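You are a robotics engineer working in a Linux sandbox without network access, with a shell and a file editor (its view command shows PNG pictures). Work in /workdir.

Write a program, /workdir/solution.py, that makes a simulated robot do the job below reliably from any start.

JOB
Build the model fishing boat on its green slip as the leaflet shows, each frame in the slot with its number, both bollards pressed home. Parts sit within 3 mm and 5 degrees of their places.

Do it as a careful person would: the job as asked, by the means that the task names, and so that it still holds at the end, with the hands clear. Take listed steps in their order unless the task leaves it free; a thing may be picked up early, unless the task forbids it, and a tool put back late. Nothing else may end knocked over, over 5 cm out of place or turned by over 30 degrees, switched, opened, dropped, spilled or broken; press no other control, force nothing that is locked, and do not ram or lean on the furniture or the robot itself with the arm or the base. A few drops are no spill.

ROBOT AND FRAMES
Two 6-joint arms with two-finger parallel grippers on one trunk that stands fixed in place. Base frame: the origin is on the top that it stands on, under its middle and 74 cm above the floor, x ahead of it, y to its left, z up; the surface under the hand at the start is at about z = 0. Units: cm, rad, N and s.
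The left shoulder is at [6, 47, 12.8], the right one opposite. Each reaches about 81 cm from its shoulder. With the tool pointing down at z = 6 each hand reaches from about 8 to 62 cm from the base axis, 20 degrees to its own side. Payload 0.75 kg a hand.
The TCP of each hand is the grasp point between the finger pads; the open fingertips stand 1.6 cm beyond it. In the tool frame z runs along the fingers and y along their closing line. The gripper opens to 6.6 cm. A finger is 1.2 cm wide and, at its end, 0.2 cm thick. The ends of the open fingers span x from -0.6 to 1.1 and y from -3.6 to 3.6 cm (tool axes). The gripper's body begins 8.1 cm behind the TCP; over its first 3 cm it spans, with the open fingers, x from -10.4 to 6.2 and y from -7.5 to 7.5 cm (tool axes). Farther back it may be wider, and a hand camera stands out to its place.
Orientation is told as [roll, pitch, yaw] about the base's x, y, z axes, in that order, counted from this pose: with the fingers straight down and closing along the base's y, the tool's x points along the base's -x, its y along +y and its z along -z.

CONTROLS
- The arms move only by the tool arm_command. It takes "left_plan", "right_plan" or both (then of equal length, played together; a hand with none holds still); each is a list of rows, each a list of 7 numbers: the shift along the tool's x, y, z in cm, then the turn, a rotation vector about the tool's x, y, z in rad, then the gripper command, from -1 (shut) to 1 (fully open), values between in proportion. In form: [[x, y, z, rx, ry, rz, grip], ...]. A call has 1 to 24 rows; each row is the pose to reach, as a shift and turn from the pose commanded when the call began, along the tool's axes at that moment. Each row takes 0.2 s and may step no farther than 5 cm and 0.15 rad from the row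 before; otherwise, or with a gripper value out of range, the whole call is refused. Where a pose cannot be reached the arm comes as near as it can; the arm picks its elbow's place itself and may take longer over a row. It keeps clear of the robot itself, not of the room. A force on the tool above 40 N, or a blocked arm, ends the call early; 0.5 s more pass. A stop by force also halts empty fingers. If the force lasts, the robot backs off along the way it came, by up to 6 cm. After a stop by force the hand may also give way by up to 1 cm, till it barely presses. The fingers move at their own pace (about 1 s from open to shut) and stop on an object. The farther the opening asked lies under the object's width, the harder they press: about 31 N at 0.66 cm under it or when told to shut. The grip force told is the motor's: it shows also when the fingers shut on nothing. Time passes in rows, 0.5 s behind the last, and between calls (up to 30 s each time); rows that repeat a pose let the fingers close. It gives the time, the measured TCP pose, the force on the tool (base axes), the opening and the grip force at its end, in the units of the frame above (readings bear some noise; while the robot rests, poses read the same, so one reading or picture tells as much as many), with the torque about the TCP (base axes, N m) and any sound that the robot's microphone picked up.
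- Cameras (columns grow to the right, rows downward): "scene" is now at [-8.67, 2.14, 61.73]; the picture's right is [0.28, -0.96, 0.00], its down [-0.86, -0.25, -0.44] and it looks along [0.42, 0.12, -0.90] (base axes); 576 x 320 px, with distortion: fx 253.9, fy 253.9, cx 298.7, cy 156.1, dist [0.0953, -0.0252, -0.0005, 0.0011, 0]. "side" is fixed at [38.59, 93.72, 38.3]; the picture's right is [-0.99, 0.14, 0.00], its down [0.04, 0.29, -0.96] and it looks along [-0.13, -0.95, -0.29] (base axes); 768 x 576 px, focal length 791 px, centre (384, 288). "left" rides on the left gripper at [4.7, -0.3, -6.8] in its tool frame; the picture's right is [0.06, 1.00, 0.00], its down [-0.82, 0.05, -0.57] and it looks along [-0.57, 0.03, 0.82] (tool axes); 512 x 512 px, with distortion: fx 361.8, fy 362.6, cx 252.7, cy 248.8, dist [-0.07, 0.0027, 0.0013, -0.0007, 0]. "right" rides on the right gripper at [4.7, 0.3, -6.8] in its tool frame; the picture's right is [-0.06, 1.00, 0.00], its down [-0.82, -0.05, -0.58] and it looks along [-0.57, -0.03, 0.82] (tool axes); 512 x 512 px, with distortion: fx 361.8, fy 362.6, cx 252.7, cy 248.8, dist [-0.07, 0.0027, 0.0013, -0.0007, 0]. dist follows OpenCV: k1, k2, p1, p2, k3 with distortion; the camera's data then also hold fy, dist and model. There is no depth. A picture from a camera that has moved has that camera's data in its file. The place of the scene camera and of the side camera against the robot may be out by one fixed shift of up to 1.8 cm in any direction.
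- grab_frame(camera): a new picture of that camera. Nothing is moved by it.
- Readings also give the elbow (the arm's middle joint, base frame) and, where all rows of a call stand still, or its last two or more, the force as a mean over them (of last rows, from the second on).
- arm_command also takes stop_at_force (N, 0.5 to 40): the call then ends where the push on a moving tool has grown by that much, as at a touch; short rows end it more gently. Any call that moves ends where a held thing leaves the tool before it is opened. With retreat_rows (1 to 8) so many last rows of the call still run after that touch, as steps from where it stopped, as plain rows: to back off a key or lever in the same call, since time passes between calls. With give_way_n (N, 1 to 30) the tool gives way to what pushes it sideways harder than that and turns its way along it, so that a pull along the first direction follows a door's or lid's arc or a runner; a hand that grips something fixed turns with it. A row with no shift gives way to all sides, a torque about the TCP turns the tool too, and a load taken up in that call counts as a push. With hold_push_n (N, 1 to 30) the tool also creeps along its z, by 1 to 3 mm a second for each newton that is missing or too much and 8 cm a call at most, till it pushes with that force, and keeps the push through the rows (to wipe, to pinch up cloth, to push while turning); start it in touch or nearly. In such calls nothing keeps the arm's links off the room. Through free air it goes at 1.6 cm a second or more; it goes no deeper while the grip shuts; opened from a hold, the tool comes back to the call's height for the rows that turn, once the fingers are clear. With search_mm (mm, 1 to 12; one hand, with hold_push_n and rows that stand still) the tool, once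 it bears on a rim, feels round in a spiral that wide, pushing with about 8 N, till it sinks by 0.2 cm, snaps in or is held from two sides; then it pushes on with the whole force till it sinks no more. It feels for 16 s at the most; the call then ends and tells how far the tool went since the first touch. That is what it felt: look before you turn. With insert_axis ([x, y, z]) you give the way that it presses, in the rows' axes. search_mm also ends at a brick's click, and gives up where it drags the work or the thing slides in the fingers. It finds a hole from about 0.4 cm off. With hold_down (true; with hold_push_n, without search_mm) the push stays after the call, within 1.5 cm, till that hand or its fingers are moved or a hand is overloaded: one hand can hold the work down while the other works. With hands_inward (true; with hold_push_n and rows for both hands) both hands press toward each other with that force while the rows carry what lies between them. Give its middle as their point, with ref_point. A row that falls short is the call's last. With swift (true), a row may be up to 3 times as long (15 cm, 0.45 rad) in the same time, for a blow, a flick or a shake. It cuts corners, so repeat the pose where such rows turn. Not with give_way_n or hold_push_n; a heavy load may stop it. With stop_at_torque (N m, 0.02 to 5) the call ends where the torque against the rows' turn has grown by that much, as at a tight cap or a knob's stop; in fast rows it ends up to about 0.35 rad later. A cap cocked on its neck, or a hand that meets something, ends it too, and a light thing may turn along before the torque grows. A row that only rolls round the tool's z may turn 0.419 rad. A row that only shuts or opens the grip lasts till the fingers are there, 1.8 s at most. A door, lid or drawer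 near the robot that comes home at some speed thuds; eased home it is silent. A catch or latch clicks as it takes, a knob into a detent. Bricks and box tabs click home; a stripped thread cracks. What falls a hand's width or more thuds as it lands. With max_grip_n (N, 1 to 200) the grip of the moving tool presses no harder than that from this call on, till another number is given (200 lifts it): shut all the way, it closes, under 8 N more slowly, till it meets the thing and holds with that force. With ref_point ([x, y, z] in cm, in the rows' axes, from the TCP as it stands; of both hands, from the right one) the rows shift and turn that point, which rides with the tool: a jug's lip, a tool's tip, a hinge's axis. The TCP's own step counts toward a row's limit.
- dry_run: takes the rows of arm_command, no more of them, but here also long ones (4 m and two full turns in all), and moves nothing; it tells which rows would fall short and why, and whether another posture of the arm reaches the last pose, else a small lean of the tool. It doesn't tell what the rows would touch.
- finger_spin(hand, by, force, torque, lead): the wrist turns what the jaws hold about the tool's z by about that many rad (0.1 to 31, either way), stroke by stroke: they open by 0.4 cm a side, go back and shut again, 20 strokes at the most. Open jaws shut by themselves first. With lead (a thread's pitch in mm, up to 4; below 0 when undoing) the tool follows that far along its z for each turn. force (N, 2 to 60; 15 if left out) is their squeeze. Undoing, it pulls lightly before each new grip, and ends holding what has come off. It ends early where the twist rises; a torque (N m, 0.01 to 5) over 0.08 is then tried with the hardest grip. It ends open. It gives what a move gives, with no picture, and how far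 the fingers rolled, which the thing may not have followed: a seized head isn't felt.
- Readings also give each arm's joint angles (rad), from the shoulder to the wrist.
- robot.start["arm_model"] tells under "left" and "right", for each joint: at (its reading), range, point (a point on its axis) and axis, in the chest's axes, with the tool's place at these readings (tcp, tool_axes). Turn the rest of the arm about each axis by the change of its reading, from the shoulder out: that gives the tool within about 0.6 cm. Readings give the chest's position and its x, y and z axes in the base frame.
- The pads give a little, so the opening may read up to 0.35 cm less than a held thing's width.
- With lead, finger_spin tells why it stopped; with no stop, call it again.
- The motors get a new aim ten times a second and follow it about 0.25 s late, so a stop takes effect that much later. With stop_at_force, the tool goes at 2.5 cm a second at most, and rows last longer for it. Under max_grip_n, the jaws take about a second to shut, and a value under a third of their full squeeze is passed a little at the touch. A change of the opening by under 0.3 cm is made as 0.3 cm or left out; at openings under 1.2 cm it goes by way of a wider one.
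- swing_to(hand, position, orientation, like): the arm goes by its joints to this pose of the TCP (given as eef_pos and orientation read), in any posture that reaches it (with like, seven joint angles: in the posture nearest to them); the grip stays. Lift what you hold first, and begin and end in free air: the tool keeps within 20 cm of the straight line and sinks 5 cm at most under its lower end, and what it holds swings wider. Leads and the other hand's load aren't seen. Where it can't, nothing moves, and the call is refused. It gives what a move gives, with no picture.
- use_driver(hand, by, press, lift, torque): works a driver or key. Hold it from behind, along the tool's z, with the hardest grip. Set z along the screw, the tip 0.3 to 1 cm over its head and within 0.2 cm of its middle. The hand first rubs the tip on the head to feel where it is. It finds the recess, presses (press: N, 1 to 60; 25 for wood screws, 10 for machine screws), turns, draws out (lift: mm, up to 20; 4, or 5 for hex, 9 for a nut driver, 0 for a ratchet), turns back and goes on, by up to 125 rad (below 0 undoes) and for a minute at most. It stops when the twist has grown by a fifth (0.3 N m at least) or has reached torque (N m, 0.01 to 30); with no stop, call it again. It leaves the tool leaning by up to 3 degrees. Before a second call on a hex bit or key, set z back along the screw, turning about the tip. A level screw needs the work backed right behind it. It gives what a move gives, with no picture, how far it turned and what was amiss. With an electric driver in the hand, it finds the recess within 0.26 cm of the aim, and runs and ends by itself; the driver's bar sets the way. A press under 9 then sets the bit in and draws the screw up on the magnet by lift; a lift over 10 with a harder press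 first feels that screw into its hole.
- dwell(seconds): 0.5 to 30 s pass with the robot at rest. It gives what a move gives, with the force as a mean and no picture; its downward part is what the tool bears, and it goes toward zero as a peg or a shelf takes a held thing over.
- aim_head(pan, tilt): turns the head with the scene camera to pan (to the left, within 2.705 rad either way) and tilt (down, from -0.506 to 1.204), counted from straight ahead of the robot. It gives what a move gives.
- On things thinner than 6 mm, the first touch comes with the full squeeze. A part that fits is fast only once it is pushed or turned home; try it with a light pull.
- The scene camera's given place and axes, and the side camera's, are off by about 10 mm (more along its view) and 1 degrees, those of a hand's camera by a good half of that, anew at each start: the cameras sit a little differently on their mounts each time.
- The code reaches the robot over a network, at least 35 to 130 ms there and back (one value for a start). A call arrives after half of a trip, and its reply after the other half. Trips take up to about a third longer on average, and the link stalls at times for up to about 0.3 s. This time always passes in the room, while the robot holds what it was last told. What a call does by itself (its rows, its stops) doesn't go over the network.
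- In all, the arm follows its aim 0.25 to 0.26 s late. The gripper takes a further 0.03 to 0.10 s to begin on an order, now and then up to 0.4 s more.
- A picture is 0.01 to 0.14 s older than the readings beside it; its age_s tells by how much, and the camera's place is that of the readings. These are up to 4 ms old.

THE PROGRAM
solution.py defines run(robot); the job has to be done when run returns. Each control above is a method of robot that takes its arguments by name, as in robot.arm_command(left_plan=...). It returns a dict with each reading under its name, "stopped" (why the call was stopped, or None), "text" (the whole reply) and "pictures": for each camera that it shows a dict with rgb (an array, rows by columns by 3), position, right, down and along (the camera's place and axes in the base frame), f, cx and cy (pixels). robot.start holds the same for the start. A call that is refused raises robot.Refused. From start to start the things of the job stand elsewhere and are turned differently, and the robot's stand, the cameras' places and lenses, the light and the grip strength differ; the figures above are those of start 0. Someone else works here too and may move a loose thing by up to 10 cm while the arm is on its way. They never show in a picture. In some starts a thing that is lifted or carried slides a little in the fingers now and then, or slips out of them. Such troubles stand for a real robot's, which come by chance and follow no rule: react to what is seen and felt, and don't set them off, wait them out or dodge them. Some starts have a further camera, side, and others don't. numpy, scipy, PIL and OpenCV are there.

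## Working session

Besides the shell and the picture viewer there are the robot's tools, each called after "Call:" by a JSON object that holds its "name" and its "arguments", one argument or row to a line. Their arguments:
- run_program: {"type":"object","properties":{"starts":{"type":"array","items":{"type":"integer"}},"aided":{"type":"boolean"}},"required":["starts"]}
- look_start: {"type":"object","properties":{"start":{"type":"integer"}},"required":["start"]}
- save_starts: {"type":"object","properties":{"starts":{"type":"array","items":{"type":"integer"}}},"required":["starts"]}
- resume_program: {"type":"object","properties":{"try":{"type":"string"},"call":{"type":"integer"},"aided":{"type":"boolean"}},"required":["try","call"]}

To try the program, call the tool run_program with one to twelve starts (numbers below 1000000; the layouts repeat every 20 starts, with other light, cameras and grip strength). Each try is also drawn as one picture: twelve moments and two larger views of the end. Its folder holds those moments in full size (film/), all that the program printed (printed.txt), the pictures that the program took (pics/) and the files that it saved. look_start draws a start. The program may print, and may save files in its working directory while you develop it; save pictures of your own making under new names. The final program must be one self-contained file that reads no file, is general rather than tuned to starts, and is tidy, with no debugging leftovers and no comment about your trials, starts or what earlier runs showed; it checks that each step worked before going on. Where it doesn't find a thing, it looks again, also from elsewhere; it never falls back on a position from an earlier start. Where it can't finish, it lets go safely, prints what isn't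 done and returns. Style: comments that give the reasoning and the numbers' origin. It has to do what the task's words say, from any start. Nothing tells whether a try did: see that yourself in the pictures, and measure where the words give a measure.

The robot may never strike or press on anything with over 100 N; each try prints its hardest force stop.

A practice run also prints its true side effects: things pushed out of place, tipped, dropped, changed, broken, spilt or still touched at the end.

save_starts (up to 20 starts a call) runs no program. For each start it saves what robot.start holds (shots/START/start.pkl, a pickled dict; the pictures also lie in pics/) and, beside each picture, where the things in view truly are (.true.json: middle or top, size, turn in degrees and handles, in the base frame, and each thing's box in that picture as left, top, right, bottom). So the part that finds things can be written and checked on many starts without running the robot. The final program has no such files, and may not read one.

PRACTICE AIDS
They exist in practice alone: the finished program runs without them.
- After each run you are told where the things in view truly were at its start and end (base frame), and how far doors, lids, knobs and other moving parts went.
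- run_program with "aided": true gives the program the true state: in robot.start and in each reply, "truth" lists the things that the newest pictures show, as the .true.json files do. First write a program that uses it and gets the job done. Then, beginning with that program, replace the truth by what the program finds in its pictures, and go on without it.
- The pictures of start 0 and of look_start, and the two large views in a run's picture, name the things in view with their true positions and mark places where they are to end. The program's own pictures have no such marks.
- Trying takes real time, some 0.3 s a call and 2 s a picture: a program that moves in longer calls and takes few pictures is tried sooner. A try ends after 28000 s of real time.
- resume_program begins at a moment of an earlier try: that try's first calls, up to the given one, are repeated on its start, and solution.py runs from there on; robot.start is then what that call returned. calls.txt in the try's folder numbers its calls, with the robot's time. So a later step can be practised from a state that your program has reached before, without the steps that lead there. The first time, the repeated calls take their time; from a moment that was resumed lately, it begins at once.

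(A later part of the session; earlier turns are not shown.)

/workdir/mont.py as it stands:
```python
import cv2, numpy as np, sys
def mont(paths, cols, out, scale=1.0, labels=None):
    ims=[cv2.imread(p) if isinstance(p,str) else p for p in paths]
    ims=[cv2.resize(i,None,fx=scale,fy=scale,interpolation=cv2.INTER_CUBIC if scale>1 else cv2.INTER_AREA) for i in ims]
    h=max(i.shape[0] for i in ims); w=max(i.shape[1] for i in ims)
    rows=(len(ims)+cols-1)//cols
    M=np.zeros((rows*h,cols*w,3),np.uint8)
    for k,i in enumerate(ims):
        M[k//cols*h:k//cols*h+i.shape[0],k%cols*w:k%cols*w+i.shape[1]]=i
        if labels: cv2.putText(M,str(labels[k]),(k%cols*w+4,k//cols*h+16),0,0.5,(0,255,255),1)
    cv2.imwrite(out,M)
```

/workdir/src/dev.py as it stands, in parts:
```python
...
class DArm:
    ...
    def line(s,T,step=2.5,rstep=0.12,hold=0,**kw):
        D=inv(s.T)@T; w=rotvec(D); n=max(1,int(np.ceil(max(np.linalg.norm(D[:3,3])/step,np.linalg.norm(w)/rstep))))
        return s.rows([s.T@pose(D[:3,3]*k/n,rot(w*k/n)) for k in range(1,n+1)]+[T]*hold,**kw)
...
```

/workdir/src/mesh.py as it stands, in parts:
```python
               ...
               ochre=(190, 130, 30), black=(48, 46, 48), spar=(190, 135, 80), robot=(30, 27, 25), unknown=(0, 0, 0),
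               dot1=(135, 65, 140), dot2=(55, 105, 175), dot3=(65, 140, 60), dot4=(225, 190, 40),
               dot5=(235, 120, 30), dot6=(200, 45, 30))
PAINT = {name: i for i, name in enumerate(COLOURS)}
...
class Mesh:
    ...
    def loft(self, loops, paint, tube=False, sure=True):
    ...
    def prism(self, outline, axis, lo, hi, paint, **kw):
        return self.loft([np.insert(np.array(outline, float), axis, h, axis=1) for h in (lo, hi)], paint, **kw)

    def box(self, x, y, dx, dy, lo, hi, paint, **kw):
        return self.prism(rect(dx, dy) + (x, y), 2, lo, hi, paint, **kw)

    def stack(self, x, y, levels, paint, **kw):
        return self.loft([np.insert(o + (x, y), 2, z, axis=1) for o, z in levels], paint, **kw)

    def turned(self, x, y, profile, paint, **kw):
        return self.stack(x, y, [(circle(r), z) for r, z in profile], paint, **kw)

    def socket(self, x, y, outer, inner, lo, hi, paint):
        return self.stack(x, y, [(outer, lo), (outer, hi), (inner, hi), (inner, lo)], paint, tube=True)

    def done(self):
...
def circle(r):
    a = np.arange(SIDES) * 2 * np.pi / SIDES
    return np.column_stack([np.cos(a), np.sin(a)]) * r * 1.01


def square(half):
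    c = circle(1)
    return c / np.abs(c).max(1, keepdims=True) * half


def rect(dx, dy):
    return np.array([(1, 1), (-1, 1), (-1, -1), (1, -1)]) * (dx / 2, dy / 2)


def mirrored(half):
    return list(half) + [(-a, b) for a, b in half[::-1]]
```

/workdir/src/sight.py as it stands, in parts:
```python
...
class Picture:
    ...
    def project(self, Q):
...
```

View /workdir/v/a.png

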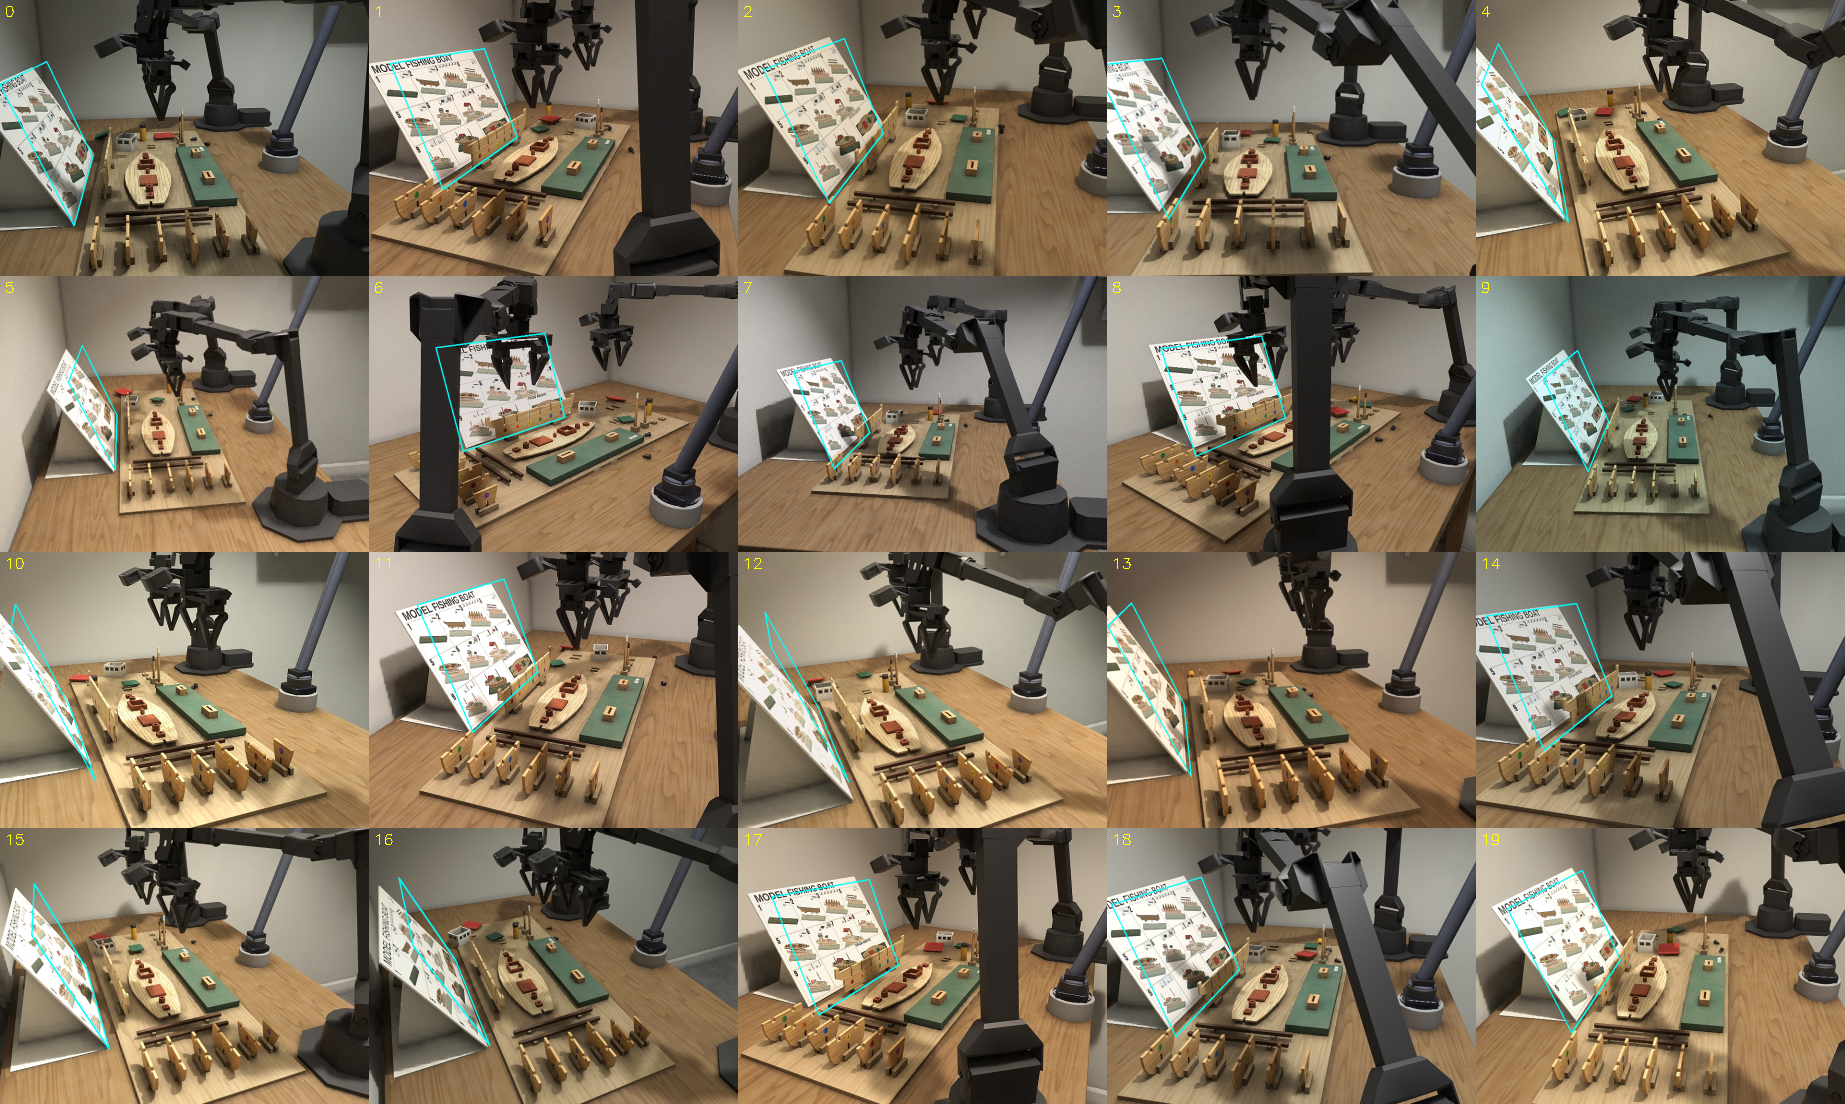

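```bash
cd /workdir && mkdir -p old && cp src/kit.py old/kit_param.py && cp dims.json old/ && cp src/kin.py old/kin.py && cat > src/kin.py <<'EOF'
import numpy as np
from scipy.spatial.transform import Rotation as Rot

# ---- Geometry ----

EX, EY, EZ = np.eye(3)


def unit(v):
    v = np.asarray(v, float)
    return v / np.linalg.norm(v)


def skew(v):
    return np.array([[0, -v[2], v[1]], [v[2], 0, -v[0]], [-v[1], v[0], 0]])


def rot(w):
    angle = np.linalg.norm(w)
    if angle < 1e-12:
        return np.eye(3)
    K = skew(w) / angle
    return np.eye(3) + np.sin(angle) * K + (1 - np.cos(angle)) * K @ K


def rotvec(T):
    return Rot.from_matrix(T[..., :3, :3]).as_rotvec()


def pose(p=(0, 0, 0), R=None):
    T = np.eye(4)
    T[:3, 3] = p
    if R is not None:
        T[:3, :3] = R
    return T


def inv(T):
    return pose(-T[:3, :3].T @ T[:3, 3], T[:3, :3].T)


def apply(T, P):
    return np.asarray(P, float) @ T[:3, :3].T + T[:3, 3]


def axes(z, y):
    """The rotation with this z axis whose y axis is nearest to y."""
    z = unit(z)
    y = unit(np.asarray(y, float) - z * np.dot(y, z))
    return np.column_stack([np.cross(y, z), y, z])


def nudge(step):
    return pose(step[:3], rot(step[3:]))


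def difference(A, B):
    """The shift and turn, in A's axes, that lead from pose A to pose B."""
    D = inv(A) @ B
    return np.r_[D[:3, 3], rotvec(D)]


def adjoint(T):
    """Maps a small shift and turn in T's axes to the same motion about the origin."""
    A = np.zeros((6, 6))
    A[:3, :3] = A[3:, 3:] = T[:3, :3]
    A[:3, 3:] = skew(T[:3, 3]) @ T[:3, :3]
    return A


# ---- The arms' kinematics ----
# Lengths and joint ranges are those of robot.start["arm_model"]. The upper arm is cranked by CRANK rad.

UPPER_ARM, CRANK, FOREARM, HAND = 30.594, 0.1974, 30.0, 19.97
HANDS = ('left', 'right')
SHOULDER = {'left': np.array([6, 47, 12.8]), 'right': np.array([6, -47, 12.8])}
SENSE = {'left': -1.0, 'right': 1.0}
LOWEST = np.array([-3.05, -1.81, 0.035, -3.05, 0.2, -3.05])
HIGHEST = np.array([3.05, 1.22, 3.0, 3.05, 2.15, 3.05])


def other(hand):
    return HANDS[hand == 'left']


def links(hand, q):
    """The frame of each of the six joints and of the tool, for one or many rows of joint angles."""
    q = np.asarray(q, float)
    s = SENSE[hand]
    angles = q * (s, 1, 1, s, 1, s) + (0, CRANK, -CRANK, 0, 0, 0)
    T = pose(SHOULDER[hand])
    frames = []
    for k, length in enumerate((0, 0, UPPER_ARM, FOREARM, 0, 0)):
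        i, j = (0, 1) if k in (0, 3, 5) else (2, 0)
        step = np.broadcast_to(pose((0, 0, length)), q.shape[:-1] + (4, 4)).copy()
        step[..., i, i] = step[..., j, j] = np.cos(angles[..., k])
        step[..., j, i] = np.sin(angles[..., k])
        step[..., i, j] = -step[..., j, i]
        T = T @ step
        frames.append(T)
    return frames + [T @ pose((0, 0, HAND))]


def fk(hand, q):
    return links(hand, q)[-1]


def joint_twists(hand, q):
    """The tool's motion about the base's origin for a radian of each joint, as columns."""
    frames = np.array(links(hand, q)[:6])
    about = np.array([T[:3, 2] * SENSE[hand] if k in (0, 3, 5) else T[:3, 1] for k, T in enumerate(frames)])
    return np.vstack([np.cross(frames[:, :3, 3], about).T, about.T])


def ik(hand, T):
    """Joint angles (elbow up, wrist bent forward) that bring the tool to T, or as near as the arm stretches."""
    s = SENSE[hand]
    w = T[:3, 3] - T[:3, 2] * HAND - SHOULDER[hand]
    d = np.clip(np.linalg.norm(w), 1, UPPER_ARM + FOREARM - 1e-6)
    bearing, lean = np.arctan2(w[1], w[0]), np.arctan2(np.hypot(w[0], w[1]), w[2])
    a = np.arccos((UPPER_ARM ** 2 + d * d - FOREARM ** 2) / (2 * UPPER_ARM * d))
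    b = np.arccos((FOREARM ** 2 + d * d - UPPER_ARM ** 2) / (2 * FOREARM * d))
    M = (rot(EZ * bearing) @ rot(EY * (lean + b))).T @ T[:3, :3]
    return np.array([s * bearing, lean - a - CRANK, a + b + CRANK, s * np.arctan2(M[1, 2], M[0, 2]),
                     np.arccos(np.clip(M[2, 2], -1, 1)), s * np.arctan2(M[2, 1], -M[2, 0])])


def slack(q):
    """How far (rad) the joints are from their stops, from a straight elbow and from a straight wrist."""
    return np.minimum(np.minimum(q - LOWEST, HIGHEST - q).min(-1), q[..., 2] - CRANK - 0.15)


def read_pose(reply, hand):
    R = Rot.from_euler('xyz', reply[hand + '_orientation']).as_matrix()
    return pose(reply[hand + '_eef_pos'], R @ np.diag([-1.0, 1.0, -1.0]))
EOF
cat > src/kit.py <<'EOF'
from mesh import *

# ---- The kit ----
# All sizes were measured by fitting these shapes to hand-camera pictures of the kit (to about 0.02 cm).
# Places are in the board's frame: origin on the table under the slip's middle, x toward the leaflet, y aft.
# A part's origin is the middle of its underside, with its axes as it sits in the finished boat.

BOARD_TOP, BLOCK_TOP, KEEL_HEIGHT, FRAME_HEIGHT, DECK_THICK = 0.9, 4.7, 5.8, 5.2, 0.4
TABS = ((-8.8, 2.0), (8.8, 3.0))                              # y and length
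SLOT_Y = {n: -11.0 + 4.4 * (n - 1) for n in range(1, 7)}
RACK_ORDER = (1, 6, 4, 2, 5, 3)
NOTCH_X = 2.6
PAD_Y, SOCKET_Y = (-13.0, 14.0), {'tall mast': -9.2, 'short mast': 10.8}
PLINTH_Y, PEG_Y, COAMING_Y = 5.4, 0.2, -4.6
HOLDER_Y = {'tall mast': -22.5, 'short mast': -27.5, 'bollard 1': -32.5, 'bollard 2': -37.5}
MAST_LENGTH = {'tall mast': 12.5, 'short mast': 9.0}
# A frame's half width, and the power and depth of the superellipse that its side follows.
FRAME_SHAPE = {1: (2.7, 1.33, 6.15), 2: (4.3, 1.71, 5.81), 3: (5.1, 2.46, 5.55),
               4: (5.4, 3.27, 5.38), 5: (4.9, 2.24, 5.57), 6: (4.1, 1.5, 5.93)}


def board_mesh():
    """The board with all that is fixed to it: the slip, its blocks, the racks and the holders."""
    m = Mesh().box(10.5, 0, 31.95, 83.95, 0, BOARD_TOP, 'board').box(0, 0, 8.94, 35.92, BOARD_TOP, 2.87, 'slip')
    for y, length in TABS:
        m.socket(0, y, rect(2.2, length + 1.41), rect(0.54, length + 0.05), 2.87, BLOCK_TOP, 'block')
    for side in (-1, 1):
        for y, length in TABS:
            m.box(23.3 + side * 0.64, y, 0.69, length + 1, BOARD_TOP, 2.3, 'board')
        for k in range(6):
            m.box(-2.5 + 5.2 * k + side * 0.648, 33.5, 0.69, 4.39, BOARD_TOP, 2.3, 'board')
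        for y in (20.8, 24.4):
            m.box(12.5 + side * 6.5, y, 0.8, 1.6, BOARD_TOP, 1.8, 'board')
        m.box(11.5, -24.5 + side, 2.4, 0.78, BOARD_TOP, 1.5, 'board')
        m.box(20.5, -34.5 + side * 1.6, 3.2, 0.78, BOARD_TOP, 1.5, 'board')
    for name, y in HOLDER_Y.items():
        half, hole, top = (0.99, 0.445, 2.7) if name in MAST_LENGTH else (0.89, 0.34, 1.7)
        m.socket(2, y, square(half), circle(hole), BOARD_TOP, top, 'board')
    return m


def keel_mesh():
    top = KEEL_HEIGHT
    side = [(14, 0), (14, 3.2), (17, 4.6), (17, 6.95), (16.85, 7.15), (15.95, 7.15), (15.8, 6.95), (15.8, top)]
    for y in sorted(SLOT_Y.values(), reverse=True):
        side += [(y + a, z) for a, z in mirrored([(0.41, top), (0.275, top - 0.2), (0.275, 3.2)])]
    side += [(-15.8, top), (-15.8, 6.95), (-15.95, 7.15), (-17.05, 7.15), (-17.2, 6.95), (-17.06, 6.0),
             (-16.37, 3.33), (-14.7, 0.87), (-12.2, 0)]
    for y, length in TABS:
        side += [(y - a, z) for a, z in mirrored([(length / 2, 0), (length / 2, -1.6), (length / 2 - 0.15, -1.8)])]
    m = Mesh().prism(side, 0, -0.25, 0.25, 'ply')
    for n, y in SLOT_Y.items():
        m.prism(circle(0.63) + (y, 1.8), 0, -0.26, 0.26, f'dot {n}')
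    return m


def frame_mesh(n):
    width, power, depth = FRAME_SHAPE[n]
    top = FRAME_HEIGHT
    half = [(0.26, 2.6), (0.26, 0.2), (0.4, 0)]
    half += [(width * (1 - ((top - z) / depth) ** power) ** (1 / power), z)
             for z in (0, 0.3, 0.8, 1.5, 2.4, 3.3, 4.2, top)]
    if n > 1:
        half += [(NOTCH_X + a, z) for a, z in mirrored([(0.54, top), (0.43, top - 0.2), (0.43, 4.37)])]
    m = Mesh().prism(mirrored(half), 1, -0.25, 0.25, 'ply')
    return m.prism(circle(0.64) + (0, 3.9), 1, -0.26, 0.26, f'dot {n}')


def deck_mesh():
    half = [(0.283, -15.77), (0.283, -16.8), (0.72, -16.8), (3.1, -11), (4.6, -6.6), (5.4, -2.2), (5.6, 2.2),
            (5.2, 6.6), (4.4, 11), (3.7, 14), (2.7, 16.8), (0.283, 16.8), (0.283, 15.77)]
    z = DECK_THICK
    m = Mesh().prism(mirrored(half), 2, 0, z, 'deck')
    for y in PAD_Y:
        m.socket(0, y, square(0.795), circle(0.31), z, 1.2, 'redwood')
    for y in SOCKET_Y.values():
        m.socket(0, y, circle(0.795), circle(0.4), z, 1.8, 'redwood')
    m.stack(0, PLINTH_Y, [(rect(4.12, 5.32), z), (rect(4.12, 5.32), 0.9), (rect(3.76, 4.96), 1.1)], 'redwood')
    m.turned(0, PEG_Y, [(0.485, z), (0.485, 1.5), (0.35, 1.7)], 'redwood')
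    return m.socket(0, COAMING_Y, rect(3.99, 4.39), rect(3.2, 3.6), z, 1.7, 'redwood')


def wheelhouse_mesh():
    m = Mesh().socket(0, 0, rect(4.8, 6), rect(4.19, 5.39), 0, 4.2, 'white')
    for side in (-1, 1):
        for y in (-1.7, 0, 1.7):
            m.prism(rect(1.19, 1.09) + (y, 3.05), 0, side * 2.39, side * 2.41, 'glass')
        for x in (-1, 1):
            m.prism(rect(1.49, 1.09) + (x, 3.05), 1, side * 2.99, side * 3.01, 'glass')
    return m


def lid_mesh(plate, plug, paint):
    levels = [(rect(*plug) - 0.15 * np.sign(rect(1, 1)), 0), (rect(*plug), 0.2), (rect(*plug), 0.8)]
    return Mesh().box(0, 0, *plate, 0.8, 1.2, paint).stack(0, 0, levels, 'spar')


def mast_mesh(length, tip):
    profile = [(0.27, 0), (0.39, 0.2), (0.39, 0.6 * length), (0.305, length - 1.58), (0.27, length - 0.1), (0.19, length)]
    return Mesh().turned(0, 0, profile, ['spar', 'spar', 'spar', tip, tip])


def finger_mesh(side):
    """A finger in the tool's frame with the gripper shut; each section is z, then x and y of its corners."""
    sections = [(1.6, -0.21, 0.78, 0.78, 0, 0.13), (-2.47, -1.7, 1.72, 1.59, 0.404, 1.94),
                (-3.46, -2.08, 2.2, 1.95, 0.513, 2.24), (-4.7, -2.55, 2.66, 2.71, 0.639, 2.32),
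                (-5.4, -1.61, 1.83, 1.83, 0.6, 2.33), (-7.0, -1.61, 1.83, 1.83, 0.6, 2.33)]
    return Mesh().loft([[(back, side * inner, z), (front, side * inner, z), (corner, side * outer, z),
                         (back, side * outer, z)] for z, back, front, corner, inner, outer in sections], 'robot')


# The rest of an arm as boxes: the link that carries each (6 is the tool), its middle, size and pitch.
ARM_BOXES = [(6, (0.1, 0, -8.4), (5.0, 14.6, 3.6), 0), (6, (0, 0, -13.2), (5.6, 4.4, 6.4), 0),
             (6, (5.2, 0, -7.9), (1.9, 1.9, 1.9), -0.6), (6, (-7.9, 0, -11.2), (5.0, 5.4, 3.6), 0.44),
             (6, (-4.4, 0, -12.6), (3.4, 2.4, 2.4), 0), (4, (1.0, 0, 2.0), (7.5, 5.4, 8.0), 0),
             (3, (0, 0, -5.0), (4.4, 6.0, 12.0), 0), (2, (0, 0, 10.0), (5.0, 7.0, 24.0), 0),
             (1, (0, 0, 15.0), (8.0, 9.0, 32.0), 0)]


def box_mesh(size, paint, sure=False):
    return Mesh().box(0, 0, size[0], size[1], -size[2] / 2, size[2] / 2, paint, sure=sure).done()


def make_meshes():
    meshes = {'board': board_mesh(), 'keel': keel_mesh(), 'deck': deck_mesh(), 'wheelhouse': wheelhouse_mesh(),
              'hatch': lid_mesh((4.4, 4.8), (3.12, 3.52), 'hatch'), 'roof': lid_mesh((5.4, 6.6), (4.12, 5.32), 'roof'),
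              'funnel': Mesh().turned(0, 0, [(0.975, 0), (0.975, 4.62), (1, 4.63), (1, 5.7), (0.9, 5.8)],
                                      ['ochre', 'black', 'black', 'black']),
              'tall mast': mast_mesh(12.5, 'white'), 'short mast': mast_mesh(9.0, 'black'),
              'finger +': finger_mesh(1), 'finger -': finger_mesh(-1),
              'table': Mesh().box(10, 0, 160, 200, -1, 0, 'table', sure=False),
              # The leaflet leans back by 30 degrees; its foot varies by 2 cm, so its edges are not used.
              'leaflet': Mesh().prism([(28.5, 0), (44.5, 28), (48, 0)], 1, -20, 21, 'unknown', sure=False)}
    for n in SLOT_Y:
        meshes[f'frame {n}'] = frame_mesh(n)
    for n in (1, 2):
        meshes[f'stringer {n}'] = Mesh().box(0, 0, 0.8, 20.4, 0, 0.8, 'walnut')
        meshes[f'bollard {n}'] = Mesh().turned(0, 0, [(0.17, 0), (0.29, 0.2), (0.29, 0.69), (0.53, 0.69), (0.53, 1.8),
                                                      (0.66, 1.8), (0.66, 2.03), (0.51, 2.15)], 'black')
    return {name: mesh.done() for name, mesh in meshes.items()}


MESHES = make_meshes()
ARM_MESHES = [(link, box_mesh(size, 'robot'), pose(middle, rot(EY * pitch))) for link, middle, size, pitch in ARM_BOXES]


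def racked():
    """Where the board's racks, rests and holders keep the parts that have one."""
    across = rot(EZ * np.pi / 2)
    places = {'keel': pose((23.3, 0, 2.7)), 'deck': pose((13.7, 0, 1.8))}
    places.update({name: pose((2, HOLDER_Y[name], BOARD_TOP)) for name in MAST_LENGTH})
    places.update({f'frame {n}': pose((-2.5 + 5.2 * k, 33.5, BOARD_TOP), across) for k, n in enumerate(RACK_ORDER)})
    places.update({f'stringer {n}': pose((12.5, y, 1.8), across) for n, y in ((1, 20.8), (2, 24.4))})
    return places
EOF
sed -i "s/dot1=(135, 65, 140), dot2=(55, 105, 175), dot3=(65, 140, 60), dot4=(225, 190, 40),/**{'dot 1': (135, 65, 140), 'dot 2': (55, 105, 175), 'dot 3': (65, 140, 60), 'dot 4': (225, 190, 40),/; s/dot5=(235, 120, 30), dot6=(200, 45, 30))/'dot 5': (235, 120, 30), 'dot 6': (200, 45, 30)})/" src/mesh.py
cat > t3.py <<'EOF'
import sys,pickle,cv2; sys.path.insert(0,'src')
from sight import *
from kit import *
from mont import mont
log=pickle.load(open('runs/004_start5/log.pkl','rb')); P=pickle.load(open('v/ffit.pkl','rb')); B=pose([-23,0,0]); ims=[]
for k in (27,30,33,36,39,40):
    l=log[k]; pic=Picture(l['pic']); cam=P['camA' if k%2 else 'camB']@inv(Picture(log[27 if k%2 else 28]['pic']).told)@pic.told@P[f'c{k}']
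    T0=pose(log[30]['other']['T'][:3,3]); O=T0@P['other']@inv(T0)@l['other']['T']; q=ik('right',O); L=links('right',q)
    assert np.allclose(L[-1],O,atol=1e-6)
    im=cv2.resize((((pic.rgb[...,::-1]/255.)**.6)*255).astype(np.uint8),None,fx=2,fy=2)
    for link,m,T in ARM_MESHES:
        uv=(pic.project(apply(inv(cam)@B@L[link]@T,m.V))*2+.5).astype(int)
        for a,b in [(i,(i+1)%4) for i in range(4)]+[(4+i,4+(i+1)%4) for i in range(4)]+[(i,i+4) for i in range(4)]: cv2.line(im,tuple(uv[a]),tuple(uv[b]),(255,255,0),1)
    ims.append(np.ascontiguousarray(im[::-1,::-1][:700,160:900]))
mont(ims,3,'v/a.png',.85)
print(ik('right',log[30]['other']['T']),log[30]['other']['q'])
EOF
python3 t3.py
```

```text
[1.01485192 0.35335879 1.31928665 0.00236488 1.47275024 1.01761194] [1.016 0.354 1.318 0.002 1.473 1.018]
```

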